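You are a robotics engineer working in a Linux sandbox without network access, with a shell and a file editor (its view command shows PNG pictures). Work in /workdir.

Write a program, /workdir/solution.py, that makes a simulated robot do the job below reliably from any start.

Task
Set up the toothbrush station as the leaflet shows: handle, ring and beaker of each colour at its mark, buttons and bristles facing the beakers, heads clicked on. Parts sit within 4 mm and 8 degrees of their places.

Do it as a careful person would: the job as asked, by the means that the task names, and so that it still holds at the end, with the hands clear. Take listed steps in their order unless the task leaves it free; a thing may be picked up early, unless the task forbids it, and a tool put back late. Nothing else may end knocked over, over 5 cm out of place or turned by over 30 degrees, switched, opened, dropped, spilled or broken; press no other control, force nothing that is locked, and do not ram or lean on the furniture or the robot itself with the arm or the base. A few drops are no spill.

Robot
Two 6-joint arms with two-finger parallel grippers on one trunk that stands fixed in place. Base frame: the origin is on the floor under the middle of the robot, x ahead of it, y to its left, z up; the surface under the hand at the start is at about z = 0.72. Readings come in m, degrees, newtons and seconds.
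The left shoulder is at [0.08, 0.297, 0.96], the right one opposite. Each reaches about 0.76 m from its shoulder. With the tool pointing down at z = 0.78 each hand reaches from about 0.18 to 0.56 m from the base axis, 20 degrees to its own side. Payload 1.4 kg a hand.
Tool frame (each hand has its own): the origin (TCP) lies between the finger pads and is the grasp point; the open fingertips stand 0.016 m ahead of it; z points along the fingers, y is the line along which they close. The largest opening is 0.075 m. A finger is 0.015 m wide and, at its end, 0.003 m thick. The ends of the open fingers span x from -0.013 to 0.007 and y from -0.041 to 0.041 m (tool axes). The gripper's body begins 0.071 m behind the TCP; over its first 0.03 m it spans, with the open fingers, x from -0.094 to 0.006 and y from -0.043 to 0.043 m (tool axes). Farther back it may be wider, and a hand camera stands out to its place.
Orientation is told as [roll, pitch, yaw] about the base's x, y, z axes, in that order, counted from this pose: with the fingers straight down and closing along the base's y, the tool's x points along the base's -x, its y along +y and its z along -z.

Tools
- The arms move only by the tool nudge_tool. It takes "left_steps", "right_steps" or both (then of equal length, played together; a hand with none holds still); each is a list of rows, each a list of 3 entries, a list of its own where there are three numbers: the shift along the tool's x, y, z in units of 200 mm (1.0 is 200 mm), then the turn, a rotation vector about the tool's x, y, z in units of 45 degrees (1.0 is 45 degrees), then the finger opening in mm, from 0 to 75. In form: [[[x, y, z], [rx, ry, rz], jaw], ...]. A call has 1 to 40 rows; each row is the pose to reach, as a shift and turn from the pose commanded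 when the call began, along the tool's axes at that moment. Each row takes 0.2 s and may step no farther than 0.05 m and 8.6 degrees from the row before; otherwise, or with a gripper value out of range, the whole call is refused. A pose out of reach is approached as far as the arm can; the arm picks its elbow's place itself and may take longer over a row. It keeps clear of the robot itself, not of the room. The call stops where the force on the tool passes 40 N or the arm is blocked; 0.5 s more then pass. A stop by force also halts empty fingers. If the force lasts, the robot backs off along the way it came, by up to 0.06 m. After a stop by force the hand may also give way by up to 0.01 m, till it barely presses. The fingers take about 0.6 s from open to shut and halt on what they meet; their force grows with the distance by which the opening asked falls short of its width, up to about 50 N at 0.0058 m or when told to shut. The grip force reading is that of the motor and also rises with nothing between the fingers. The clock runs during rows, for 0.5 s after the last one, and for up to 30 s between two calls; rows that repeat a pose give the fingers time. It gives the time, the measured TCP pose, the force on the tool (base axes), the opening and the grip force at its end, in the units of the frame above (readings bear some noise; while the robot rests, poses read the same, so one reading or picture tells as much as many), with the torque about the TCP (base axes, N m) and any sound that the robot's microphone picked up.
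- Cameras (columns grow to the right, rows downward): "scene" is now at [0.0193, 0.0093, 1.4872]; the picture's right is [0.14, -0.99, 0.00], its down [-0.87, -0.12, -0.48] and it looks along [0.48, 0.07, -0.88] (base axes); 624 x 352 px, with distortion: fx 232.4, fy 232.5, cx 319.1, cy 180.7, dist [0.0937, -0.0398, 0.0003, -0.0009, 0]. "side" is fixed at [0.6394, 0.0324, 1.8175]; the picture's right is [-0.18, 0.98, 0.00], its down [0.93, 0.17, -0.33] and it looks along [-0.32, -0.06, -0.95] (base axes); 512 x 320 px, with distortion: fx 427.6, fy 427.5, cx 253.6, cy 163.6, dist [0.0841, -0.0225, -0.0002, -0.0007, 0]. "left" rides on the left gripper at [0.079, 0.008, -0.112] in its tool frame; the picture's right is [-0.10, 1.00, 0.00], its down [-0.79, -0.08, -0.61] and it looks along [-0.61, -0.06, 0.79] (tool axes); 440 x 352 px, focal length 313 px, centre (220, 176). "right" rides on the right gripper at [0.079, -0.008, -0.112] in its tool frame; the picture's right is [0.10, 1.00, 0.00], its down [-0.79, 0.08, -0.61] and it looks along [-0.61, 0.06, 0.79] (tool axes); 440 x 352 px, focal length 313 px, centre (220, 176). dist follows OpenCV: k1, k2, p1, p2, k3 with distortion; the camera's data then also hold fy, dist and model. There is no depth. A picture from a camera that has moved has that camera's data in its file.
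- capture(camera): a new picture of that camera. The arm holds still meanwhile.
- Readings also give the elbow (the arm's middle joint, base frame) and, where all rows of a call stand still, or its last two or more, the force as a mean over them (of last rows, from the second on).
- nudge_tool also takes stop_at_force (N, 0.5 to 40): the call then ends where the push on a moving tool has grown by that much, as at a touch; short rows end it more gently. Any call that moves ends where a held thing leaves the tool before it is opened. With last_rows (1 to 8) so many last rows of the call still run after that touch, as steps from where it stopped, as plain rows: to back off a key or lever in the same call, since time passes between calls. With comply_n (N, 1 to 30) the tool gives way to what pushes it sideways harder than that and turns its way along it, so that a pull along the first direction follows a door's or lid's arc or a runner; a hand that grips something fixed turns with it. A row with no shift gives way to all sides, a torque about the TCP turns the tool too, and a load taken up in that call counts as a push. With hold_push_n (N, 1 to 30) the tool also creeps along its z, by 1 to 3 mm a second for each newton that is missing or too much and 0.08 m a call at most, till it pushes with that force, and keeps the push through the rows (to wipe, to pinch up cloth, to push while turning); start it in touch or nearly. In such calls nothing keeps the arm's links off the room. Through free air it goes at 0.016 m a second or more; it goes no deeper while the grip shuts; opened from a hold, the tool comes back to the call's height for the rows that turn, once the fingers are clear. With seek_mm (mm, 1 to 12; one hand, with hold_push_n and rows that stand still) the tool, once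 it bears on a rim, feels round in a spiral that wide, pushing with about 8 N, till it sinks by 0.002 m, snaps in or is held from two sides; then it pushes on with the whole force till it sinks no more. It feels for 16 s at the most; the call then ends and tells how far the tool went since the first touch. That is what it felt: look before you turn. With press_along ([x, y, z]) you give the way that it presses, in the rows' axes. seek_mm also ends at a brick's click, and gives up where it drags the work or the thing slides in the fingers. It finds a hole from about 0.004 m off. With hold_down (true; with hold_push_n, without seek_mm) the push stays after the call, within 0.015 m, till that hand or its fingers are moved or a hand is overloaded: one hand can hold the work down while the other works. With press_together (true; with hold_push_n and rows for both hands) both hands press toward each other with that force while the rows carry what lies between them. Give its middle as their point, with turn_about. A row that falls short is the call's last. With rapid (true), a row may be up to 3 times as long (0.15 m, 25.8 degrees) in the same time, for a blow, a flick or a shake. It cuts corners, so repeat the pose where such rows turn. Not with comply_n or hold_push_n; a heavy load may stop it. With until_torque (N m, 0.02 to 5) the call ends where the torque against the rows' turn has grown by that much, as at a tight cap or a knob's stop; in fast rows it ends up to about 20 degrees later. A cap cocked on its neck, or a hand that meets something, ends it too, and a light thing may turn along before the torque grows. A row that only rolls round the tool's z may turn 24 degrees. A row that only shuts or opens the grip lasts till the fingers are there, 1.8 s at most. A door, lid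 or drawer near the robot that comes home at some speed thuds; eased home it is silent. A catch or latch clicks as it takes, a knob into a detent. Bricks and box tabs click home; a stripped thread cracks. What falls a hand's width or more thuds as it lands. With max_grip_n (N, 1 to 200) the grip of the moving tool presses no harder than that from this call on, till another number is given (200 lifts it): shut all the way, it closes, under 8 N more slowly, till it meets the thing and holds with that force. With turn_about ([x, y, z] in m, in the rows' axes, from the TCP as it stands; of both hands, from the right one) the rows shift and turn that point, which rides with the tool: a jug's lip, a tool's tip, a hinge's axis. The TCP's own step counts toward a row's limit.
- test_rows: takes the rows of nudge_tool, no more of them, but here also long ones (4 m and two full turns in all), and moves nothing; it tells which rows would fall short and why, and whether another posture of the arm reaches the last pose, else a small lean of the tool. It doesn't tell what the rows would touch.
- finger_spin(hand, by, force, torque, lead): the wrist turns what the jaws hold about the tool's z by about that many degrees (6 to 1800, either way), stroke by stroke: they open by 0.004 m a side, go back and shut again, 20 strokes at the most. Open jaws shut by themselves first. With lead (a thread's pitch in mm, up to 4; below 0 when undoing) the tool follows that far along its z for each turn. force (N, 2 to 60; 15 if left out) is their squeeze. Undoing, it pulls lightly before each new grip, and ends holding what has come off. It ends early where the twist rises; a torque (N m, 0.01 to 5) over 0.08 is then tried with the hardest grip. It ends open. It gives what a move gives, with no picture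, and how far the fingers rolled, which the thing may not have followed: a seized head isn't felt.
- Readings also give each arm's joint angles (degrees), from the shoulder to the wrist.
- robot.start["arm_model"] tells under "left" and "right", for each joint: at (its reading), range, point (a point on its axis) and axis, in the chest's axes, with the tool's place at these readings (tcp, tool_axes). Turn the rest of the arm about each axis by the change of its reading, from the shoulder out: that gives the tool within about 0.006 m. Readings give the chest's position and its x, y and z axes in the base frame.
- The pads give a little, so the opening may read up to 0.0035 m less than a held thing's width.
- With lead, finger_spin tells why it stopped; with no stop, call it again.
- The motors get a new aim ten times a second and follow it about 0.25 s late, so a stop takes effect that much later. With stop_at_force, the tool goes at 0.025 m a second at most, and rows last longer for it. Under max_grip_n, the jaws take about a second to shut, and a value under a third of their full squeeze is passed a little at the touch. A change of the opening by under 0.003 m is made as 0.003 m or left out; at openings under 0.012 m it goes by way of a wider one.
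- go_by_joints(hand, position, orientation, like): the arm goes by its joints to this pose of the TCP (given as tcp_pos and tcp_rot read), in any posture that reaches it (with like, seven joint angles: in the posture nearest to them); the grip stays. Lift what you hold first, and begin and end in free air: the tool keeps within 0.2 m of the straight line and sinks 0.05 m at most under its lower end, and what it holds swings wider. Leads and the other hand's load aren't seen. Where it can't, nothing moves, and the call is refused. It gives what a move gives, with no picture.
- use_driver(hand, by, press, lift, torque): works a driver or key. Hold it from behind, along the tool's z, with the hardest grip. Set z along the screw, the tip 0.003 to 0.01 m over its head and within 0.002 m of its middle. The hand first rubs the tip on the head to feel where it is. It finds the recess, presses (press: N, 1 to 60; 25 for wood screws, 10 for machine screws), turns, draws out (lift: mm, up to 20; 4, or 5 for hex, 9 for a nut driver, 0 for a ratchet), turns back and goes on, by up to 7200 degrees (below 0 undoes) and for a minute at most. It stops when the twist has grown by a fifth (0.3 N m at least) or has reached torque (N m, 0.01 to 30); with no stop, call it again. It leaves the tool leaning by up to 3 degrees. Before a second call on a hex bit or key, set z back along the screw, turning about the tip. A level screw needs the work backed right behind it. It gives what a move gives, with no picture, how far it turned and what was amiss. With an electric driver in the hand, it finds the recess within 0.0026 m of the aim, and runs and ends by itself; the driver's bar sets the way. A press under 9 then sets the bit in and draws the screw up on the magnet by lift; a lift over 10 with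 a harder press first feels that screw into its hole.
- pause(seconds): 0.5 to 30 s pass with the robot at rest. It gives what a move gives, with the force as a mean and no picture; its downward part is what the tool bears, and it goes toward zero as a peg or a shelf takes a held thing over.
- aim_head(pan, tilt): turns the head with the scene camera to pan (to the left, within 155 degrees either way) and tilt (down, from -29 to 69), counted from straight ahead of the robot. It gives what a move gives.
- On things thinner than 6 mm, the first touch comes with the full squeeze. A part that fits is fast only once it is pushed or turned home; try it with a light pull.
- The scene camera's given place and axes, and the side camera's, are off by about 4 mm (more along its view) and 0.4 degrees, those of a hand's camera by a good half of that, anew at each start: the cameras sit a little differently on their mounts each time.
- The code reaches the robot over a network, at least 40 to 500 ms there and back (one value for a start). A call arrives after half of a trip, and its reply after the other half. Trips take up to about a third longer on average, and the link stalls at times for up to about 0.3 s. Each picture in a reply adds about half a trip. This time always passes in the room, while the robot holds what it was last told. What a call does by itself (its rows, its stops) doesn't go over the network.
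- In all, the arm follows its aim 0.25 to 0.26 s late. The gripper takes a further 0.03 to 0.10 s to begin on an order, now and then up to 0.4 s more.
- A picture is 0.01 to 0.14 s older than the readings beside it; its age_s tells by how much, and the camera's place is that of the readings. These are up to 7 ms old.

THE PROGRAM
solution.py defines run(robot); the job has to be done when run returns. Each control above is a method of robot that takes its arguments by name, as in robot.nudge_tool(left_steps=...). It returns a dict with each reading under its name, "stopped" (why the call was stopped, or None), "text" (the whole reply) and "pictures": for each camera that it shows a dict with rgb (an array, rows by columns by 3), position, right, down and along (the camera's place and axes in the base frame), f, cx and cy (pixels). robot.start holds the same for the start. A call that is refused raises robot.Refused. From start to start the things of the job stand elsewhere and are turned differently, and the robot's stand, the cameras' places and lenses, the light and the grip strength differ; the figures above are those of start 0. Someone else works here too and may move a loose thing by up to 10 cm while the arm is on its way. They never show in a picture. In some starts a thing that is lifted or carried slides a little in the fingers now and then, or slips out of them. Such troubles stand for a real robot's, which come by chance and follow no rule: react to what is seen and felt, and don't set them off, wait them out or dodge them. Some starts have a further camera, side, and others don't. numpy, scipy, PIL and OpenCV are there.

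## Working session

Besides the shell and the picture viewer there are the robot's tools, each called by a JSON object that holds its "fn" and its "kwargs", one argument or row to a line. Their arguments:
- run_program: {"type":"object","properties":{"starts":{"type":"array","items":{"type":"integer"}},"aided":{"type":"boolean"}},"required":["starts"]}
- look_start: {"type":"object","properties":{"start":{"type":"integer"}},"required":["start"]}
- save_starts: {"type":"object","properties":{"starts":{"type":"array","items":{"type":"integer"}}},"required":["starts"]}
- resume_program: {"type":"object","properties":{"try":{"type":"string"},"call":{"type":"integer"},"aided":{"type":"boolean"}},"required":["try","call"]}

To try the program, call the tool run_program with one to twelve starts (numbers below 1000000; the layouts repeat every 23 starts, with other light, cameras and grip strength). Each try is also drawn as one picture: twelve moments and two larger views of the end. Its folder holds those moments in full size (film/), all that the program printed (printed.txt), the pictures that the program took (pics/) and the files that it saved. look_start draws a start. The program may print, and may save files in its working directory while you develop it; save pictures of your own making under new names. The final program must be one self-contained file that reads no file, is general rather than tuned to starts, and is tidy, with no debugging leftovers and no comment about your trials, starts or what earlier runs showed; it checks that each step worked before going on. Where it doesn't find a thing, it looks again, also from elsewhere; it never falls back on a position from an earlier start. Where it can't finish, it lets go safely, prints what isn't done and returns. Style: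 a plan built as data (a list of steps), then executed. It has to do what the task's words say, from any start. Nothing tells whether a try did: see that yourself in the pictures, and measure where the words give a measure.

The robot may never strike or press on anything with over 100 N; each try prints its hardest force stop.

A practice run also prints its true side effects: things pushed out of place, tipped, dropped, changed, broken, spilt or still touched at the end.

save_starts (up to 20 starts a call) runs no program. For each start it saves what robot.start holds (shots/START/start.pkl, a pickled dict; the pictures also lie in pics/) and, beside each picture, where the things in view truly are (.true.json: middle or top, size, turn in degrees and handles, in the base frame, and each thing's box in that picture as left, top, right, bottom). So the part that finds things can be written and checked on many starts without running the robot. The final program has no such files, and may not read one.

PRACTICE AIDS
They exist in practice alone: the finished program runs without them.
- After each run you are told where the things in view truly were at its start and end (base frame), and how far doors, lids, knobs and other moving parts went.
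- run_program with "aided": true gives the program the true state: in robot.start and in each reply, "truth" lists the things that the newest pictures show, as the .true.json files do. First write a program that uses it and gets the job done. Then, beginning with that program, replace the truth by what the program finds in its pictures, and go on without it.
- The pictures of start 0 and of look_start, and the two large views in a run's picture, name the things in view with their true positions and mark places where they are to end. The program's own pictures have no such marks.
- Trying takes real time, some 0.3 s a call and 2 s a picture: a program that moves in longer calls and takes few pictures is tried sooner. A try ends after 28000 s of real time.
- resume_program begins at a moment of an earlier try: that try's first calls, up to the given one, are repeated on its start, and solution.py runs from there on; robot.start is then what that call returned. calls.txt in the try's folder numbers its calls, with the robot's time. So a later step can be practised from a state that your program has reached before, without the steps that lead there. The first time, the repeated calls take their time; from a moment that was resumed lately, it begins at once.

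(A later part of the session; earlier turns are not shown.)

```bash
cd /workdir; cat src/f_cell.py
```

```text
# ---------------------------------------------------------------------------- the work cell

SEARCH_X, SEARCH_Y = (180, 820), (-620, 620)
MAP_CELL = 5.
STANDING, SLIGHT = spread(sigmas(.7, 25, 6, 2.5)), spread(sigmas(.3, .3, .4, .4))
SLIDES, SWINGS = (0, 12, 24, 36, 48, -12), (0, -14, 14, -28, 28)

Grip = collections.namedtuple('Grip', 'width opening squeeze pad heights tilts room')
Grip.__doc__ = """The point pad (tool x and z) takes the part's axis at one of the heights, with one
of the tilts. The fingers come opened by opening beyond the part's width, and like that much room."""

Kind = collections.namedtuple('Kind', 'shape hand racked rims lean grip')
Kind.__doc__ = """hand is 0 for the left and 1 for the right, and racked the height up to which a rack
hides the part. On the way down to its seat it has to pass the rims, tipped by lean (degrees toward
x and y)."""

KINDS = {
    'handle': Kind(handle_shape, 0, 22, (24,), (-4, -4),
                   Grip(23.6, 20, 45, (-4, 4), (72, 78, 66), (34, 40, 46, 52), 6)),
    'ring': Kind(ring_shape, 0, 0, (27, 8.5), (0, 0),
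                 Grip(18.2, 12, 25, (3, 14.4), (3,), (20, 28, 36, 12, 44, 4, -6, -18), 3)),
    'head': Kind(head_shape, 0, 0, (18,), (0, 0),
                 Grip(13.4, 20, 45, (-2, 7), (16,), (36, 44, 52, 28, 60), 6)),
    'dispenser': Kind(dispenser_shape, 1, 22, (24,), (0, -5),
                      Grip(21.7, 18, 45, (-3, 7), (97,), (56, 62, 68, 74), 6)),
    'timer': Kind(timer_shape, 1, 14, (24,), (0, -5),
                  Grip(25.3, 18, 30, (-3, 8.5), (72,), (62, 68, 56, 74, 80), 6)),
    'beaker': Kind(beaker_shape, 1, 0, (6,), (0, 0),
                   Grip(52.3, 22, 25, (-5, 2), (58, 50), (40, 48, 32, 56, 24), 6)),
}


class Part(Body):
    """A part of the station; it is known once it has been found in a picture."""

    def __init__(self, belief, kind, colour, shape):
        super().__init__(belief, None, np.eye(4), np.zeros(6), shape, f'{colour} {kind}'.strip())
        self.kind, self.colour = kind, colour
        self.known, self.placed = False, False
        self.has_front = kind in ('base', 'tray', 'handle', 'head')

    @property
    def sunk(self):
        """Up to this height a rack may hide the part."""
        return KINDS[self.kind].racked or -np.inf if self.kind in KINDS and not self.parent else -np.inf


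def held_opposite(view, body):
    """If a body is a part in the hand opposite to the camera."""
    return isinstance(body, Part) and isinstance(body.parent, Tool) and body.parent is not view.camera.parent


def may_slide(body):
    """If a body is a held part that is long enough to slide in the fingers without leaving them."""
    return (isinstance(body, Part) and isinstance(body.parent, Tool)
            and body.kind in ('handle', 'dispenser', 'timer', 'beaker'))


class Cell:
    """The robot and what it knows of the table."""

    def __init__(self, robot):
        self.robot, self.belief, self.attempt = robot, Belief(), 0
        self.time = 0
        self.arms = [Arm(self, 'left'), Arm(self, 'right')]
        self.base = Part(self.belief, 'base', '', base_shape())
        colours = dict(dispenser=('mint', 'orange'), timer=('sand',))
        self.parts = [Part(self.belief, name, colour, kind.shape(colour))
                      for name, kind in KINDS.items() for colour in colours.get(name, BRUSH_COLOURS)]
        self.trays = [Part(self.belief, 'tray', arm.name, tray_shape(hand))
                      for hand, arm in enumerate(self.arms)]
        self.trunk, self.snaps = Fixture(self.belief, None, np.eye(4), trunk_shape(), 'trunk'), 0
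        self.view, self.first_view = None, None
        self.map_axes = [np.arange(*span, MAP_CELL) for span in (SEARCH_X, SEARCH_Y)]
        self.room = np.zeros([len(axis) for axis in self.map_axes])
        self.places, self.wall, self.brink = np.zeros((0, 3)), np.zeros((0, 3)), np.zeros((0, 2))

    def part(self, kind, colour):
        return next(part for part in self.parts if (part.kind, part.colour) == (kind, colour))

    def station(self):
        """The base, with the handles and beakers that show where it is when it is shaded or covered."""
        return [self.base] + [part for part in self.parts if part.kind in ('handle', 'beaker') and part.placed]

    def waiting(self, arm):
        """The parts that this hand has still to set in."""
        return [part for part in self.parts if self.arms[KINDS[part.kind].hand] is arm and not part.placed]

    def bodies(self):
        grippers = [body for arm in self.arms for body in (arm.palm, *arm.fingers)]
        return [part for part in (self.base, *self.trays, *self.parts) if part.known] + grippers

    def cloud(self, ignore):
        """Points on everything that is known."""
        return np.concatenate([self.wall] + [carry(body.pose, body.shape.cloud)
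                                             for body in self.bodies() if body not in ignore])

    def call(self, control, **arguments):
        reply = getattr(self.robot, control)(**arguments)
        for arm in self.arms:
            arm.take(reply)
        self.time = reply['time_s']
        self.snaps += 'snap' in reply['text'] or 'click' in reply['text']
        return reply

    def whim(self, count):
        """Random costs that make a repeated attempt choose other poses than the one before."""
        return np.random.default_rng(self.attempt).normal(size=count) * .6 * (self.attempt > 0)

    # -- looking

    def fit(self, view, body, extra):
        """Fits a body to a picture; where its place is vague, from where its colours agree best."""
        doubt = body.doubt(view.camera) + extra
        distance = np.linalg.norm(body.pose[:3, 3] - view.camera.pose[:3, 3])
        spacing = 1.5 if held_opposite(view, body) and body.shape.high[0] < 10 else 3.
        if np.sqrt(np.trace(doubt[3:, 3:])) * view.focal / distance <= 2.5:
            return view.track(body, np.zeros(6), doubt, spacing)
        fit = view.track(body, view.search(body, doubt), doubt, spacing)
        plain = view.track(body, np.zeros(6), doubt, spacing) if fit.share < .8 else fit
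        return plain if plain.share > fit.share and plain.count >= .8 * fit.count else fit

    def observe(self, view, body, leeway=None):
        """Measures a body in a picture: True if seen, False if missing, None if out of sight.

        leeway is the covariance of a motion that may have happened unnoticed.
        """
        fit = self.fit(view, body, SLIGHT)
        least = 100 if body in (self.base, *self.trays) else 12
        needed = 28 if held_opposite(view, body) and body.shape.high[0] >= 10 else 1.5 * least
        if leeway is not None and (fit.share < .7 or fit.surprise > 16):
            loose = self.fit(view, body, leeway + SLIGHT)
            gain = loose.share - fit.share
            if (loose.count >= max(needed, .6 * fit.count) and loose.share > .75
                    and loose.surprise < 20 and (gain > .2 or fit.surprise > 16 and gain > -.03)):
                body.loosen(leeway)
                fit = loose
        if fit.count >= least and fit.share < .8 and may_slide(body):
            fit = self.trace_slide(view, body, fit)
        if fit.count < least:
            return None
        if fit.share < .6 or fit.surprise > 40:
            return False
        self.belief.fuse(body.against(view.camera), fit.information, fit.pull)
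        return True

    def trace_slide(self, view, part, fit):
        """Moves a held part to where it has slid or swung in the fingers, if it has; gives the fit there."""
        held = best = part.local
        to_beat = max(1.12 * fit.count * fit.share + 8, 22)
        for angle, depth in itertools.product(SWINGS, SLIDES):
            if angle and depth == 0 and fit.share > .6:
                break
            part.local = turn(angle, (0, 1, 0)) @ held @ shift(z=-depth)
            other = self.fit(view, part, self.leeway(part) + SLIGHT)
            if other.share > .7 and other.surprise < 20 and other.count * other.share > to_beat:
                best, fit, to_beat = part.local @ motion(other.small), other, other.count * other.share
        part.local = best
        if best is held:
            return fit
        say('   slid', part.name, between(held, best) / ([DEG] * 3 + [1] * 3))
        part.loosen(self.leeway(part))
        return view.track(part, np.zeros(6), part.doubt(view.camera) + SLIGHT)

    def is_gone(self, view, part):
        """If a picture shows the place of a part without it."""
        fit = self.fit(view, part, SLIGHT)
        return fit.count >= 12 and (fit.share < .55 or fit.surprise > 40)

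    def leeway(self, part):
        """The covariance of what may happen to a part between two looks."""
        if isinstance(part, Fixture):
            return None
        if isinstance(part.parent, Tool):
            return spread(sigmas(0, 0, 0, 4)) + spread(np.array([.3 * DEG, 6 * DEG, .3 * DEG, 2, .1, 2]),
                                                       inverse(part.local))
        if part is self.base and len(self.station()) > 1:
            return spread(sigmas(.1, .5, 1.2, .2))
        if part in (self.base, *self.trays):
            return spread(sigmas(.1, 4, 8, .2))
        return spread(sigmas(1.5, .3, .3, 1) if part.placed else sigmas(1, 12, 6, 2))

    def look(self, arm, *parts):
        """Takes a picture and measures the base and the parts; tells for each if it was seen."""
        self.view = view = arm.capture()
        if self.base.known and not arm.balanced:
            around = grid(np.arange(-160, 161, 5), np.arange(-75, 76, 5), (PLATE_TOP,))
            arm.white = arm.white * view.whiten(view.project(self.base.pose, around), .25)
            pose = self.base.pose @ motion(view.search(self.base, self.base.doubt(view.camera)))
            arm.white = arm.white * view.balance(self.base, pose)
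        seen = {part: self.observe(view, part, self.leeway(part)) if part.known else None
                for part in dict.fromkeys((self.base, *parts))}
        arm.balanced |= bool(seen[self.base])
        return seen

    def detect(self, view, part, earlier=()):
        """Searches a whole picture for a part that stands on the table or on a tray.

        Earlier views help to tell it from look-alikes; they have to be from after it was last moved.
        """
        places = self.places[view.within(view.project(shift(z=part.shape.centre[2]), self.places), 0)]
        poses, best = frame(places) @ turn(-90), (0, None)
        merit = view.promise(part, poses)
        poses, merit = poses[merit > .1], merit[merit > .1]
        for other in earlier if len(poses) else ():
            merit += .6 * other.promise(part, poses)
        for pose, promise in peaks(poses, merit, 3):
            part.restart(None, pose, STANDING)
            fit = self.fit(view, part, 0)
            pose = pose @ motion(fit.small)
            agreement = view.scores(part, pose, pose[None])[0]
            telling = agreement > .3 or promise > .35 and fit.count * fit.share > 45
            if fit.count >= 12 and fit.share > .6 and telling:
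                best = max(best, (fit.share + agreement + promise, pose), key=lambda pair: pair[0])
        if best[0]:
            part.restart(None, upright(best[1]), STANDING)
            self.stand(part)
            part.known = bool(self.observe(view, part))
            view.bodies, view.maps = self.bodies(), {}
        return part.known

    def beside_tray(self, part):
        tray = self.trays[KINDS[part.kind].hand]
        return tray.known and any(abs(inverse(tray.pose) @ part.pose)[:2, 3] - 4 > TRAY_HALF)

    def stand(self, part):
        """Takes in that a part stands upright, on the table or on its tray."""
        pose, beside = upright(part.pose), self.beside_tray(part)
        pose[2, 3] = TABLE if beside else TABLE + TRAY_FLOOR - (part.kind == 'ring')
        part.assume(None, pose, sigmas(.7, np.inf, np.inf, 1. if beside else 2.5))

    def chart(self, view):
        """Maps the leaflet at the back, the places before it, the free room round them and the near brink."""
        wood = np.float32(likeness(view.rgb, 'wood') > .4)
        view.paint(wood, self.base.pose, Solid(None, box(*np.c_[self.base.shape.low - 8,
                                                                self.base.shape.high + 8])), 1)
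        bare = pick_pixels(wood, view.project(np.eye(4), grid(*self.map_axes, (TABLE,))))
        bare = cv2.medianBlur(np.uint8(bare > .5).reshape(self.room.shape), 3)
        xs, ys = self.map_axes
        farthest = (bare * xs[:, None]).max(0)
        self.wall = np.array([(x + 10, y, z) for x, y in zip(farthest[::2], ys[::2])
                              for z in TABLE + np.arange(0, 300, 15) if x > 500]).reshape(-1, 3)
        self.places = grid(xs, ys, (TABLE + 4,))[((xs[:, None] < farthest + 20) | (farthest <= 500)).ravel()]
        self.brink = np.c_[median_filter(np.where(bare, xs[:, None], xs[-1]).min(0), 25), ys]
        free = bare | (xs[:, None] < np.median(self.brink[:, 0]) + 15)
        self.room = MAP_CELL * np.clip(cv2.distanceTransform(free, cv2.DIST_L2, 5)
                                       - cv2.distanceTransform(1 - free, cv2.DIST_L2, 5), -len(ys), len(ys))
        self.first_view = view.frozen()

    def room_at(self, points):
        cells = (points[..., :2] - [SEARCH_X[0], SEARCH_Y[0]]) / MAP_CELL
        return pick_pixels(self.room, cells[..., ::-1], cv2.BORDER_REPLICATE)

    # -- searching

    def overview(self, pan=0., tilt=60.):
        """Finds the base roughly with the head's camera, and charts the table."""
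        for arm in self.arms:
            arm.park()
        self.call('aim_head', pan=pan, tilt=tilt)
        picture = self.robot.capture(camera='scene')['pictures']['scene']
        view = View(picture, Fixture(self.belief, None, picture_pose(picture)), WHITE, [])
        places = grid(np.arange(240, 700, 10), np.arange(-300, 300, 10), (TABLE,))
        view.whiten(view.project(np.eye(4), places[(places[:, 0] > 330) & (places[:, 0] < 600)]), .06)
        poses = (frame(places)[:, None] @ turn(np.arange(0, 360, 8))).reshape(-1, 4, 4)
        self.base.known = False
        for pose, _ in peaks(poses, view.promise(self.base, poses), 1):
            self.base.restart(None, pose, spread(sigmas(.1, 5, 8, .5)))
            pose = pose @ motion(view.search(self.base, self.base.doubt(None)))
            self.base.restart(None, frame((*pose[:2, 3], TABLE)) @ turn(heading(pose)),
                              spread(sigmas(.1, 3, 7, .5)))
            self.base.known = True
            view.balance(self.base, self.base.pose)
            self.chart(view)
        return view

    def view_from_above(self, arm, point, swing=0., distance=340.):
        """Brings a hand's camera high over a point; swing turns it off the arm's own bearing."""
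        outward = np.degrees(np.arctan2(point[1] - SHOULDER[1] * arm.side, point[0] - SHOULDER[0]))
        return arm.visit(arm.vantages(
            np.array([point]), (distance, distance + 40), (45, 55, 65, 75, 85),
            lambda bearing, far, elevation: abs(wrap(bearing - outward - swing)) / 40
            + abs(elevation - 55) / 30 + far / 100, self.bodies()))

    def measure_base(self, arm, swings):
        """Looks at the base and at the hand's own fingers, which calibrates that arm."""
        seen = False
        for swing in swings:
            if self.view_from_above(arm, self.base.pose[:3, 3], swing * arm.side, 320.):
                look = self.look(arm, *self.station(), *arm.fingers)
                seen |= any(look[body] for body in self.station())
        return seen

    def search(self, arm, parts, spots, earlier=()):
        """Looks at one spot after another till all of the parts are found."""
        for x, y in spots:
            if all(part.known for part in parts):
                break
            if self.view_from_above(arm, np.array([x, y, TABLE + 30])):
                self.look(arm, *parts)
                for part in parts:
                    if not part.known:
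                        self.detect(self.view, part, earlier)
                earlier += (self.view.frozen(),)
        return all(part.known for part in parts)

    def measure_tray(self, hand):
        """Places a tray by the parts in its rack, then measures it with all that lies on it."""
        arm, tray = self.arms[hand], self.trays[hand]
        parts = self.waiting(arm)
        racked = [part.pose[:2, 3] for part in parts if part.kind in ('handle', 'dispenser')]
        tray.restart(None, shift(*np.mean(racked, 0), TABLE) @ turn(-90) @ shift(0, -RACK_Y[hand]),
                     spread(sigmas(.5, 2, 5, 2)))
        tray.known = True
        if self.view_from_above(arm, carry(tray.pose, np.array([[0., -70, 0]]))[0]):
            tray.known = self.look(arm, tray, *parts)[tray] is not False
        for part in parts:
            if part.known and self.beside_tray(part):
                self.stand(part)
```

```bash
cd /workdir; cat src/i_plan.py src/h_base.py
```

```text
# ---------------------------------------------------------------------------- the job

ATTEMPTS, ATTEMPTS_AFTER_FAILURE, ATTEMPTS_IF_STUCK = 7, 2, 3
STAGES_TO_WAIT = {2: 1, 4: 2}
STAGES = dict(handle=2, ring=3, head=4, dispenser=5, timer=5, beaker=6)
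BELOW = dict(ring='handle', head='ring')
TRAY_SPOTS = ((500, 310), (350, 310), (600, 310), (400, 420), (400, 220), (230, 310), (520, 430), (520, 200),
              (290, 400), (290, 230))

Step = collections.namedtuple('Step', 'stage title action subjects after')
Step.__doc__ = """stage is the step's number on the leaflet; after is the title of the step that it needs."""


def find_base(cell):
    """Finds the base with the head's camera, and measures it with the free hands' cameras."""
    for pan in (0, 20, -20):
        view = cell.overview(pan)
        rough, seen = cell.base.pose, []
        for arm in cell.arms:
            if cell.base.known and not arm.held:
                seen.append(cell.measure_base(arm, (0, 45)))
                arm.park()
        cell.base.known = any(seen)
        if cell.base.known:
            view.camera.local = frame((cell.base.pose - rough)[:3, 3]) @ view.camera.local
            cell.chart(view)
            return
    raise Trouble('the base is not to be seen')


def tray_spots(cell, arm):
    return [(x, cell.base.pose[1, 3] + arm.side * y) for x, y in TRAY_SPOTS]


def find_parts(cell):
    """Looks over the trays on both sides of the base for all parts."""
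    for hand, arm in enumerate(cell.arms):
        parts = cell.waiting(arm)
        if all(part.known for part in parts):
            continue
        cell.search(arm, parts, tray_spots(cell, arm), () if cell.attempt else (cell.first_view,))
        if all(part.known for part in parts if part.kind in ('handle', 'dispenser')):
            cell.measure_tray(hand)
        arm.park()
    missing = [part.name for part in cell.parts if not part.known]
    if missing and cell.attempt < 2:
        raise Trouble(f'the {missing[0]} is not to be seen')


def find_again(cell, arm, part, place):
    """Looks for a part round the place where it was last seen, then all over its tray."""
    spots = [place[:2] + offset for offset in ((0, 0), (-70, 0), (70, 0))]
    arm.other.park()
    return cell.search(arm, [part], spots + tray_spots(cell, arm))


def take_stock(cell, arm):
    """Looks over the parts that wait for a hand, and finds those that have been moved meanwhile."""
    parts = [part for part in cell.waiting(arm) if part.known]
    places = np.array([part.pose[:3, 3] for part in parts])
    if not parts or not cell.view_from_above(arm, (places.min(0) + places.max(0)) / 2 + 30 * UP):
        return
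    cell.look(arm, cell.trays[cell.arms.index(arm)])
    view = cell.view
    gone = {part: part.pose for part in parts if cell.is_gone(view, part)}
    for part in gone:
        say('   gone', part.name, part.pose[:3, 3])
        part.known = False
    view.bodies, view.maps = cell.bodies(), {}
    for part in [part for part in gone if not cell.detect(view, part)]:
        if not find_again(cell, arm, part, gone[part][:3, 3]):
            part.restart(None, gone[part], STANDING)
            part.known = True


def set_up_base(cell):
    if not cell.base.known:
        find_base(cell)
    if not any(part.placed for part in cell.parts):
        arrange_base(cell)


def install(cell, part):
    """Brings a part to its seat, from whatever state an earlier attempt has left."""
    arm = cell.arms[KINDS[part.kind].hand]
    below = BELOW.get(part.kind)
    if below and not cell.part(below, part.colour).placed:
        raise Trouble(f'its {below} is not in place')
    if not cell.base.known:
        set_up_base(cell)
    if arm.held is not part:
        if not part.known and not find_again(cell, arm, part, part.pose[:3, 3]):
            raise Trouble(f'the {part.name} is not to be seen')
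        take_stock(cell, arm)
        pick(cell, arm, part)
    place(cell, arm, part)


def clear_hands(cell):
    for arm in cell.arms:
        arm.park()


def make_plan(cell):
    """The leaflet's steps: base, handles, rings, heads, dispensers and timer, beakers."""
    plan = [Step(0, 'find the base', find_base, (), None),
            Step(0, 'find the parts', find_parts, (), 'find the base'),
            Step(1, 'turn the base to the front', set_up_base, (), 'find the parts')]
    for part in cell.parts:
        after = f'set in the {part.colour} {BELOW[part.kind]}' if part.kind in BELOW else plan[2].title
        plan.append(Step(STAGES[part.kind], f'set in the {part.name}', install, (part,), after))
    return plan + [Step(np.inf, 'clear the hands', clear_hands, (), None)]


def carry_out(cell, plan):
    """Does the steps in their order. A step that fails is tried again, each time a little differently.

    If its part can't be taken, the rest of its stage goes first, and later the next stage too,
    since their parts may be in its way. Once a step has been given up, the others get fewer attempts.
    """
    failures = Trouble, cell.robot.Refused, np.linalg.LinAlgError
    queue, attempts, jams = [(step, 0) for step in plan], ATTEMPTS, collections.Counter()
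    while queue:
        titles = [step.title for step, _ in queue]
        step, cell.attempt = queue.pop([step.after in titles for step, _ in queue].index(False))
        say('==', step.title, cell.attempt, f'{cell.time:.0f}s')
        try:
            step.action(cell, *step.subjects)
        except failures as trouble:
            say('!', step.title, str(trouble), f'#{cell.robot.n}')
            loaded = [arm for arm in cell.arms if arm.held]
            jams[step.title] += isinstance(trouble, Stuck)
            if cell.attempt + 1 < attempts and jams[step.title] < ATTEMPTS_IF_STUCK:
                wait = 0 if loaded else STAGES_TO_WAIT.get(cell.attempt, 0)
                ahead = sum(other.stage < step.stage + wait for other, _ in queue) if wait else 0
                queue.insert(ahead, (step, cell.attempt + 1))
                continue
            print(f'Not done: {step.title} ({trouble})')
            attempts = ATTEMPTS_AFTER_FAILURE
            for arm in loaded:
                with contextlib.suppress(*failures):
                    put_down(arm, arm.grasp.origin)


def run(robot):
    cell = Cell(robot)
    carry_out(cell, make_plan(cell))
# ---------------------------------------------------------------------------- moving the base

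BASE_WEIGHT = 12.
BASE_RIM = np.r_[grid(np.linspace(-1, 1, 13), (-1, 1), (0,)),
                 grid((-1, 1), np.linspace(-1, 1, 5), (0,))] * np.r_[BASE_HALF, 0]

BLOCK_DEPTH = BASE_HALF[1] - BLOCK_FRONT

BaseGrip = collections.namedtuple('BaseGrip', 'local width lift borne point')
BaseGrip.__doc__ = """The hand lifts the base by lift or else draws it, and bears a share of its weight at a point."""
BASE_GRIPS = (
    [BaseGrip(hand_pose((0, POCKET_Y, 35), yaw, tilt), BLOCK_DEPTH, 12, 1., (0, 8, 14))
     for tilt in (10, 0, 22, -12, 34) for yaw in (0, 180)]
    + [BaseGrip(hand_pose((x, POCKET_Y, 22), yaw, tilt) @ frame(-FINGERTIP), BLOCK_DEPTH, 0, .3, (x, 20, 14))
       for x in (-60, 60, -120, 120) for tilt in (15, 35, 55) for yaw in (0, 180)]
    + [BaseGrip(hand_pose((x, RECESS_Y, SEAT_Z), yaw, tilt) @ frame(-FINGERTIP), 24, 0, -.2, (0, 8, 14))
       for x in (0, -74, 74) for tilt in (20, 35, 50) for yaw in (90, 270)])


def on_table(places):
    """Poses of the base from rows of x, y and heading."""
    return shift(places[..., 0], places[..., 1], TABLE) @ turn(places[..., 2])


def comfort(cell, poses):
    """For poses of the base, how far the arms stay from their limits; far off they are softer."""
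    worst = np.full(len(poses), 20.)
    for part in cell.parts:
        if abs(MARK_X[part.colour]) < 50:
            continue
        kind, (holder, seat) = KINDS[part.kind], holder_of(cell, part)
        seat = seat if holder is cell.base else holder_of(cell, holder)[1] @ seat
        yaws = (90,) if part.kind in ('handle', 'dispenser') else (70, 90, 110)
        tools = np.array([Grasp(part, kind.grip.heights[0], tilt, yaw).local
                          for tilt in kind.grip.tilts[:4] for yaw in yaws])
        tools, arm = poses[:, None] @ seat @ shift(z=kind.rims[0]) @ tools, cell.arms[kind.hand]
        gaps = cell.trunk.shape.solids[0].distance(carry(tools, arm.palm.shape.corners[::3])).min(-1)
        worst = np.minimum(worst, np.minimum(joint_slack(arm.side, tools), gaps / 2).max(1))
    return worst - 12 * ramp(poses[:, 0, 3], 460, 560) - abs(wrap(heading(poses) + 90)) / 2


def base_route(cell):
    """Poses that lead the base to where both arms reach all seats; none if it is there already."""
    start = np.r_[cell.base.pose[:2, 3], heading(cell.base.pose)]

    def room(places):
        return cell.room_at(carry(on_table(places), BASE_RIM)).min(-1)

    goals = grid(np.arange(340, 570, 10), np.arange(-180, 181, 10), np.arange(-125, -54, 5))
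    brink = np.median(cell.brink[:, 0])
    goals = goals[(room(goals) > 9) & (carry(on_table(goals), BASE_RIM)[..., 0].min(-1) > brink + 10)]
    ease = comfort(cell, on_table(np.r_[goals, [start]]))
    if ease[-1] >= min(ease.max() - 3, 12):
        return []
    goal = goals[np.argmax(ease[:-1] + np.minimum(room(goals), 25) / 8
                           - np.linalg.norm(goals[:, :2] - start[:2], axis=1) / 200)]
    best = None, np.inf
    short = wrap(goal[2] - start[2])
    for swing in (short, short - 360 * np.sign(short)):
        end = np.r_[goal[:2], start[2] + swing]
        for via in [None, *grid(np.arange(max(330, brink + 80), 510, 15), goal[1] + np.arange(-45, 46, 5))]:
            keys = np.array([start, end] if via is None else
                            [start, np.r_[via, start[2]], np.r_[via, end[2]], end])
            along = np.r_[0, np.cumsum(np.linalg.norm(np.diff(keys, axis=0) * [1, 1, 2], axis=1))]
            steps = np.linspace(0, along[-1], int(along[-1] / 6) + 2)
            places = np.stack([np.interp(steps, along, column) for column in keys.T], 1)
            wanted = np.minimum(room(start) + steps / 5, 9)
            cost = along[-1] + 40 * (wanted - room(places)).max(initial=0) + places[:, 0].mean() / 2
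            if cost < best[1]:
                best = on_table(places), cost
    return best[0]


def choose_base_grip(cell, route):
    """The arm and the grip that take the base farthest along a route, and how far that is."""
    best = None, 1
    for arm, (rank, grip) in itertools.product(cell.arms, enumerate(BASE_GRIPS)):
        tools = np.r_[[backed_off(route[0] @ grip.local, APPROACH)], shift(z=grip.lift) @ route @ grip.local]
        slack = arm.slack(tools)
        count = np.argmin(np.r_[slack, 0] > 6) - 1
        merit = count * (1 if grip.lift else .2) + min(slack[:count + 2].min(), 25) / 10 - rank / 20
        if arm.held or count < 3 or merit < best[1]:
            continue
        with arm.other.imagined(arm.other.rest):
            gaps = arm.clearance(tools[:count + 1:2], grip.width + 26, (cell.base,), floor_height=-np.inf)
        if gaps.min() > 8:
            best = (arm, grip, count), merit
    if best[0] is None:
        raise Trouble('there is no clear grip on the base')
    return best[0]


def lead_base(arm, base, grip, route):
    """Leads the gripped base along a route, and sets it down at the end."""
    base.attach(arm.tool)
    arm.held, arm.grasp = base, grip
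    hand, point = inverse(base.local), carry(base.local, np.array([grip.point], float))[0]
    raised = [arm.pressing(shift(z=grip.lift) @ pose @ hand, grip.borne * BASE_WEIGHT * UP, point) for pose in route]
    arm.follow(line(arm.command, raised[0], 5) + raised[1:] + raised[-1:] * 2)
    say('   carried', base.pose[:3, 3], heading(base.pose), lean(base.pose), arm.width)
    lag = frame((route[-1] - base.pose)[:3, 3] * [1, 1, 0])
    arm.creep(arm.command_for(lag @ route[-1] @ hand), pace=3)
    arm.creep(arm.command_for(shift(z=TABLE - base.pose[2, 3]) @ upright(base.pose) @ hand), pace=3)
    say('   set', base.pose[:3, 3], heading(base.pose), lean(base.pose))
    arm.held = None
    base.restart(None, shift(*base.pose[:2, 3], TABLE) @ turn(heading(base.pose)), spread(sigmas(.7, 3, 6, 2)))


def move_base(cell, route):
    """Carries the base by its block, or draws it by a wall, along as much of a route as it can."""
    base = cell.base
    arm, grip, count = choose_base_grip(cell, route)
    say('   base grip', arm.name, grip.width, [k for k, g in enumerate(BASE_GRIPS) if g is grip], count, len(route), route[count - 1][:2, 3], heading(route[count - 1]))
    arm.other.park()
    arm.travel(backed_off(base.pose @ grip.local, APPROACH), grip.width + 26)
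    if not cell.look(arm)[base] or np.linalg.norm(base.pose[:3, 3] - route[0][:3, 3]) > 15:
        base.known = False
        raise Trouble('the base is no longer where it was')
    arm.move(backed_off(base.pose @ grip.local, 25), pace=8)
    for _ in range(2):
        arm.settle(base.pose @ grip.local)
    arm.set_jaw(0, max_grip_n=200)
    say('   width', arm.width)
    if abs(arm.width - grip.width) < 5:
        try:
            lead_base(arm, base, grip, route[:count])
        except Trouble as slip:
            withdraw(arm, str(slip))
    arm.set_jaw(grip.width + 20)
    arm.move(backed_off(arm.pose, APPROACH + 25), pace=8)
    if not cell.measure_base(arm, (0,)):
        base.known = False
        raise Trouble('the base is not where it was set down')


def arrange_base(cell):
    """Turns the base to face the robot, within easy reach of both arms."""
    for _ in range(8):
        route = base_route(cell)
        if not len(route):
            return
        move_base(cell, route)
    raise Trouble('the base does not come within reach')
```

```bash
cd /workdir; sed -n 1,330p src/g_work.py
```

```text
# ---------------------------------------------------------------------------- picking

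APPROACH, LETTING_GO, RING_FEELING_JAW, LOOKING_JAW = 45., 4.5, 13., 30.
TOUCH_GIVE, HEEL = .5, -1.
ROCKING, ROCKING_TORQUE = dict(ring=12, timer=30), 150


def holder_of(cell, part):
    """The body that takes a part, and the part's place on it."""
    if part.kind in ('ring', 'head'):
        return cell.part('handle', part.colour), shift(z=SHOULDER_Z if part.kind == 'ring' else COLLAR_TOP)
    return cell.base, shift(MARK_X[part.colour], RECESS_Y if part.kind == 'beaker' else POCKET_Y, SEAT_Z)


def seat_of(cell, part):
    holder, local = holder_of(cell, part)
    return holder.pose @ local


def backed_off(poses, distance):
    """Tool poses drawn back along the fingers."""
    return poses @ shift(z=-distance)


class Grasp:
    """A hand's pose on a part, and the turn about its axis with which the part is set in.

    A hand that is tilted backward takes the part with the heel of its pads, which is then lowest.
    """

    def __init__(self, part, height, tilt, yaw):
        grip = KINDS[part.kind].grip
        across = grip.pad[0] if tilt > 0 else HEEL
        self.local = hand_pose((0, 0, height), yaw, tilt) @ shift(-across, 0, -grip.pad[1])
        self.height, self.tilt = height, tilt
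        self.yaw, self.twist = yaw, 0.
        self.width, self.opening, self.origin = grip.width, min(grip.width + grip.opening, OPEN), None


def landmarks(part):
    """Some points on what shows of a standing part."""
    points = part.shape.cloud[part.shape.cloud[:, 2] > part.sunk]
    return carry(upright(part.pose), points[::len(points) // 40 + 1])


def best_of(arm, paths, jaws, ignore, bonus, room, least=1., in_sight=None):
    """Of paths (rows of tool poses), the index and the merit of the roomiest one within reach.

    The points in_sight should show to the hand's camera where the path begins.
    """
    slack = arm.slack(paths).min(1)
    hope = np.minimum(slack / 2, 12) + bonus
    best = None, -np.inf
    for k in np.argsort(-hope):
        if slack[k] > 3 and hope[k] > best[1]:
            gap = arm.clearance(paths[k], jaws, ignore, floor_height=-np.inf).min()
            merit = hope[k] - 3 * max(0, room - gap) - .5 * max(0, 2.3 * room - gap)
            if in_sight is not None and gap > least:
                merit -= 10 * ramp(arm.hidden(paths[k][0], in_sight, ignore), .15, .6)
            if gap > least and merit > best[1]:
                best = k, merit
    return best


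def plan_grasp(cell, arm, part, seat):
    """The grasp that leaves the most room both where the part stands and at a seat, or None."""
    kind, start = KINDS[part.kind], upright(part.pose)
    holder, width = holder_of(cell, part)[0], kind.grip.width
    yaws = {'handle': np.array([90.]), 'head': np.arange(50., 131, 10)}.get(
        part.kind, np.arange(0., 360, 10) - heading(start))
    groups = [[k] for k in range(len(yaws))] if part.has_front else [list(range(len(yaws)))]
    ignore = (part, holder, cell.part('ring', part.colour)) if holder is not cell.base else (part,)
    whims, best = 3 * cell.whim(len(yaws)), (None, -np.inf)
    for rank, (height, tilt) in enumerate(itertools.product(kind.grip.heights, kind.grip.tilts)):
        if 12 - rank * .7 < best[1]:
            break
        grasps = [Grasp(part, height, tilt, yaw) for yaw in yaws]
        tools, opening = np.array([grasp.local for grasp in grasps]), grasps[0].opening
        taking = start @ np.stack([backed_off(tools, APPROACH), backed_off(tools, 8), tools, tools, tools,
                                   shift(z=30) @ tools], 1)
        jaws = np.array([opening, opening, opening, (opening + width) / 2, width, width])
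        setting = seat @ np.stack([tools, backed_off(tools, 25), backed_off(tools, APPROACH),
                                   shift(z=kind.rims[0] + 8) @ tools], 1)
        in_hand = carry(inverse(tools[0]), part.shape.cloud)
        if min(solid.distance(in_hand).min() for solid in arm.palm.shape.solids) < 4:
            continue
        for group in groups:
            take, first = best_of(arm, taking[group], jaws, (part,), whims[group], kind.grip.room,
                                  in_sight=landmarks(part))
            put, second = best_of(arm, setting[group], width + LETTING_GO, ignore,
                                  -abs(wrap(yaws[group] - 90)) / 40, 6, -1.5)
            if take is not None and put is not None and min(first, second) - rank * .7 > best[1]:
                grasp = grasps[group[take]]
                grasp.twist = yaws[group[put]] - grasp.yaw
                best = grasp, min(first, second) - rank * .7
    return best[0]


def pose_on(part, local):
    """A function that gives a hand's pose on a standing part, as the part's estimate improves."""
    facing = heading(part.pose)

    def goal():
        pose = upright(part.pose) if part.kind == 'ring' else part.pose
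        return (pose if part.has_front else pose @ turn(facing - heading(pose))) @ local
    return goal


def come_near(cell, arm, part, goal, jaw):
    """Brings the hand in front of its goal on a part, and makes sure that the part is there."""
    place, tray = part.pose[:3, 3], cell.trays[:part.kind in ('ring', 'head')]
    arm.travel(backed_off(goal(), APPROACH), jaw)
    if not cell.look(arm, *tray, part)[part] or np.linalg.norm(part.pose[:3, 3] - place) > 12:
        part.known = False
        raise Trouble(f'the {part.name} is no longer where it was')


def withdraw(arm, reason):
    """Draws the open hand back from a part that it cannot take."""
    arm.move(backed_off(arm.pose, APPROACH), pace=8)
    raise Trouble(reason)


def feel_height(arm, part, start, level, depths):
    """Lowers the fingertips onto a surface at level over the part's foot, which tells its height."""
    def tips():
        corners = np.concatenate([carry(finger.pose, finger.shape.corners) for finger in arm.fingers])
        return corners[:, 2].min() - part.pose[2, 3] - level + TOUCH_GIVE

    arm.settle(start)
    above = arm.pose
    for depth in tips() + np.array(depths):
        arm.creep(arm.command_for(shift(z=-depth) @ above))
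        say('   felt', round(tips(), 1), 'lag', round(arm.pose[2, 3] - above[2, 3] + depth, 1))
        if arm.pose[2, 3] > above[2, 3] - depth + 2.5:
            part.assume(arm.tool, shift(z=tips()) @ part.pose, sigmas(np.inf, np.inf, np.inf, .5))
            break
    arm.creep(arm.command_for(above), pace=3)


def come_close(cell, arm, part, goal, jaw):
    """Brings the hand from near its goal onto it. Small parts are hard to range, and so are felt."""
    if part.kind == 'ring':
        arm.move(shift(z=20) @ goal(), pace=8, jaw=RING_FEELING_JAW)
        feel_height(arm, part, shift(z=13) @ goal(), RING_HEIGHT, (4.5,))
        arm.set_jaw(max(jaw, LOOKING_JAW))
        cell.look(arm, *cell.trays[:cell.beside_tray(part)], part)
        arm.set_jaw(jaw)
    else:
        arm.settle(backed_off(goal(), 22))
    if part.kind == 'head':
        feel_height(arm, part, shift(z=2) @ goal(), 0, (4, 9))
    with arm.other.imagined(arm.other.rest):
        gap = arm.clearance(goal()[None], jaw, (part,), floor_height=-np.inf)[0]
    if gap < -.5:
        withdraw(arm, f'there is too little room at the {part.name}')
    if part.kind == 'ring':
        arm.reach(lambda: shift(z=10) @ goal(), .8)
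        arm.creep(arm.command_for(goal()), pace=2.5)
        if arm.off(goal()) > 2.5:
            arm.creep(arm.command_for(shift(z=-2.5) @ goal()))
        return
    arm.settle(goal())
    before = goal()
    cell.look(arm, part)
    if np.linalg.norm((goal() - before)[:3, 3]) > 6:
        part.known = False
        withdraw(arm, f'the {part.name} is not between the fingers')
    if arm.off(goal()) > 1.2:
        arm.reach(goal, 1.2)


def way_out(cell, ring):
    """The short shift that takes a ring farthest from its neighbours, but not to the table's brink."""
    place, cloud = ring.pose[:3, 3], cell.cloud((ring,))
    cloud = cloud[abs(cloud[:, 2] - place[2] - RING_HEIGHT) < RING_HEIGHT - 2, :2]
    ways = turn(np.arange(0, 360, 15))[:, :3, 0] * 14

    def room(points):
        to_brink = points[:, 0] - np.interp(points[:, 1], cell.brink[:, 1], cell.brink[:, 0])
        return np.minimum(cdist(points[:, :2], cloud).min(1), 2.5 * to_brink)

    return ways[np.argmax(room(place + ways / 2) + room(place + ways))]


def draw_out(cell, arm, ring):
    """Draws a ring that is hemmed in to a free spot, with a corner of the shut fingers in its hole."""
    way = way_out(cell, ring)
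    yaws, tilts, rolls = grid(np.arange(0, 360, 10), (32, 22, 14), (0, -14, 14)).T
    tools = hand_pose((0, 0, RING_HEIGHT - 3), yaws, tilts) @ turn(rolls, (1, 0, 0)) @ frame(-FINGERTIP)
    paths = upright(ring.pose) @ np.stack([backed_off(tools, APPROACH), shift(z=15) @ tools, shift(z=2) @ tools], 1)
    to_beam = cell.trunk.shape.solids[0].distance(carry(frame(way) @ paths[:, -1], arm.palm.shape.corners)).min(-1)
    bonus = tilts / 5 - abs(rolls) / 7 + np.minimum(to_beam, 20) / 2 + 3 * cell.whim(len(paths))
    best = best_of(arm, np.concatenate([paths, frame(way) @ paths], 1), np.array([LOOKING_JAW, LOOKING_JAW, 0] * 2),
                   (ring,), bonus, 3, in_sight=landmarks(ring))[0]
    if best is None:
        raise Trouble(f'there is no clear way to the {ring.name}')
    say('   draw out', yaws[best] + heading(ring.pose), tilts[best], rolls[best], way)
    goal = pose_on(ring, shift(z=2) @ tools[best])
    come_near(cell, arm, ring, goal, LOOKING_JAW)
    come_close(cell, arm, ring, goal, 0.)
    arm.creep(arm.command_for(shift(z=-3) @ arm.pose))
    start = arm.pose
    for share in (1.1, 1.5, 2):
        arm.creep(arm.pressing(frame(share * way) @ start, -.7 * UP, FINGERTIP))
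        say('   drawn', (arm.pose - start)[:3, 3], arm.force)
        if (arm.pose - start)[:3, 3] @ unit(way) > 12:
            break
    arm.creep(arm.command_for(arm.pose), pace=4)
    ring.restart(None, frame(way) @ upright(ring.pose), STANDING)
    arm.move(shift(z=12) @ arm.pose, backed_off(shift(z=12) @ arm.pose, APPROACH), pace=6)
    arm.set_jaw(LOOKING_JAW)
    cell.look(arm, cell.trays[0], ring)


def take_hold(cell, arm, part, grasp):
    """Shuts the fingers on a part."""
    goal = pose_on(part, grasp.local)
    come_near(cell, arm, part, goal, grasp.opening)
    come_close(cell, arm, part, goal, grasp.opening)
    miss = between(goal(), arm.pose)
    if arm.off(goal()) < 3.2:
        arm.set_jaw(0, max_grip_n=KINDS[part.kind].grip.squeeze)
    say('   miss', miss[3:], 'width', round(arm.width, 1), grasp.width)
    if abs(arm.width - grasp.width) > 4:
        arm.set_jaw(grasp.opening)
        part.known = False
        withdraw(arm, f'the fingers missed the {part.name}')
    in_hand = inverse(grasp.local @ motion(miss * [0, 1, 0, 1, 0, 1]))
    sight = np.r_[0, 0, 0, unit(carry(inverse(in_hand), arm.mount[None, :3, 3])[0])]
    part.restart(arm.tool, in_hand, spread(np.array([.5 * DEG, 1.5 * DEG, .5 * DEG, .8, .2, .8]), inverse(in_hand))
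                 + spread(sigmas(0, 1.5, 0, 0)) + 1.5 * np.outer(sight, sight))
    arm.held, arm.grasp, grasp.origin, part.placed = part, grasp, part.pose, False


def let_go(arm, part, jaw):
    """Opens the fingers round a part that stands on the table or a tray, and draws them back."""
    arm.held = None
    arm.set_jaw(jaw)
    part.attach(None)
    arm.move(backed_off(arm.pose, APPROACH), pace=8)


def set_down(arm, pose):
    """Lowers the held part to a pose just below it, and lets go."""
    arm.creep(arm.command_for(pose @ inverse(arm.held.local)), pace=2)
    let_go(arm, arm.held, arm.grasp.opening)


def rock_loose(arm, part, tray):
    """Lifts a part a little; if it is jammed at the tray's lip, it is rocked till it comes free."""
    start, foot = arm.pose, frame(part.pose[:3, 3])
    side = unit(start[:3, 1] * [1, 1, 0])
    axes = np.cross(UP, np.outer((1, -1), side * np.sign(side @ (foot - tray.pose)[:3, 3])))
    angles, hand = np.arange(0, ROCKING[part.kind] + 1, 3), inverse(foot) @ start
    for stroke in range(8):
        arm.creep(arm.command_for(shift(z=7 + (stroke > 0)) @ start))
        say('   pull', arm.pull(), 'rise', (arm.pose - start)[:3, 3], 'w', arm.width)
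        if arm.pull()[2] < 1.8:
            return
        arm.set_jaw(0, max_grip_n=200)
        paths = [foot @ shift(z=1 + 13 * np.sin(angles * DEG) * (part.kind == 'timer')) @ turn(angles, axis) @ hand
                 for axis in axes[:1 + (part.kind == 'timer')]]
        margins = [np.minimum(arm.slack(path), arm.clearance(path, arm.width, (tray,), floor_height=-np.inf))
                   for path in paths]
        counts = [np.argmin(np.r_[margin, 0] > 1) for margin in margins]
        best = np.argmax(counts)
        path = paths[best][:max(counts[best], 1)]
        say('   rock', counts)
        out, back = ([arm.pressing(pose, 1.5 * UP, part.local[:3, 3], way * ROCKING_TORQUE * axes[best])
                      for pose in path[::way]] for way in (1, -1))
        arm.creep(*out, pace=8)
        say('   out', between(foot, arm.pose @ inverse(hand)) / ([DEG] * 3 + [1] * 3), arm.pull(), arm.width)
        arm.creep(*back, pace=8)
        say('   back', between(foot, arm.pose @ inverse(hand)) / ([DEG] * 3 + [1] * 3), arm.pull(), arm.width)
    arm.creep(arm.command_for(start))
    raise Trouble(f'the {part.name} does not come free')


def lift_off(cell, arm, part, grasp):
    """Takes hold of a part and lifts it clear of its tray."""
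    kind = KINDS[part.kind]
    say('   grasp', grasp.height, grasp.tilt, grasp.yaw, grasp.twist)
    take_hold(cell, arm, part, grasp)
    tray = cell.trays[kind.hand]
    at_lip = not tray.known or abs(max(abs(inverse(tray.pose) @ part.pose)[:2, 3] - TRAY_HALF)) < 35
    if at_lip and part.kind in ROCKING:
        try:
            rock_loose(arm, part, tray)
        except Trouble as trouble:
            let_go(arm, part, grasp.opening)
            raise Stuck(f'the {part.name} is stuck in the tray') from trouble
    taken = part.local
    arm.move(shift(z=36 if kind.racked else 30) @ arm.pose, pace=6)
    say('   lifted lag', round(arm.lag, 1))
    if at_lip and part.kind == 'ring' and arm.lag > 6:
        set_down(arm, grasp.origin)
        raise Stuck(f'the tray comes up with the {part.name}')
    cell.look(arm, part)
    if between(taken, part.local)[5] < -10 and cell.attempt < 4:
        set_down(arm, grasp.origin)
        raise Trouble(f'the {part.name} slid in the fingers')


def put_down(arm, pose):
    """Carries the held part to a pose on the table or a tray, and sets it down."""
    hand = pose @ inverse(arm.held.local)
    arm.other.park()
    arm.retire(shift(z=40) @ hand)
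    arm.settle(shift(z=30) @ hand)
    set_down(arm, pose)


def set_free(cell, arm, ring):
    """Moves a ring that can't be taken the way its seat needs: to a free spot, or at least a little."""
    spots = cell.trays[0].pose @ shift(np.arange(-90, 91, 6), FREE_ROW, TRAY_FLOOR - 1)
    others = cell.cloud((ring, cell.trays[0]))
    room = cdist(spots[:, :3, 3], others[others[:, 2] < TABLE + 40]).min(1)
    spot = spots[np.argmax(np.minimum(room, 36) - np.linalg.norm((spots - ring.pose)[:, :3, 3], axis=1) / 30)]
    arm.other.park()
    grasp = plan_grasp(cell, arm, ring, spot) if cell.trays[0].known else None
    if grasp is None or cell.attempt == 4:
        draw_out(cell, arm, ring)
    else:
        say('   regrasp', spot[:3, 3])
        lift_off(cell, arm, ring, grasp)
        put_down(arm, spot @ turn(grasp.twist))
```

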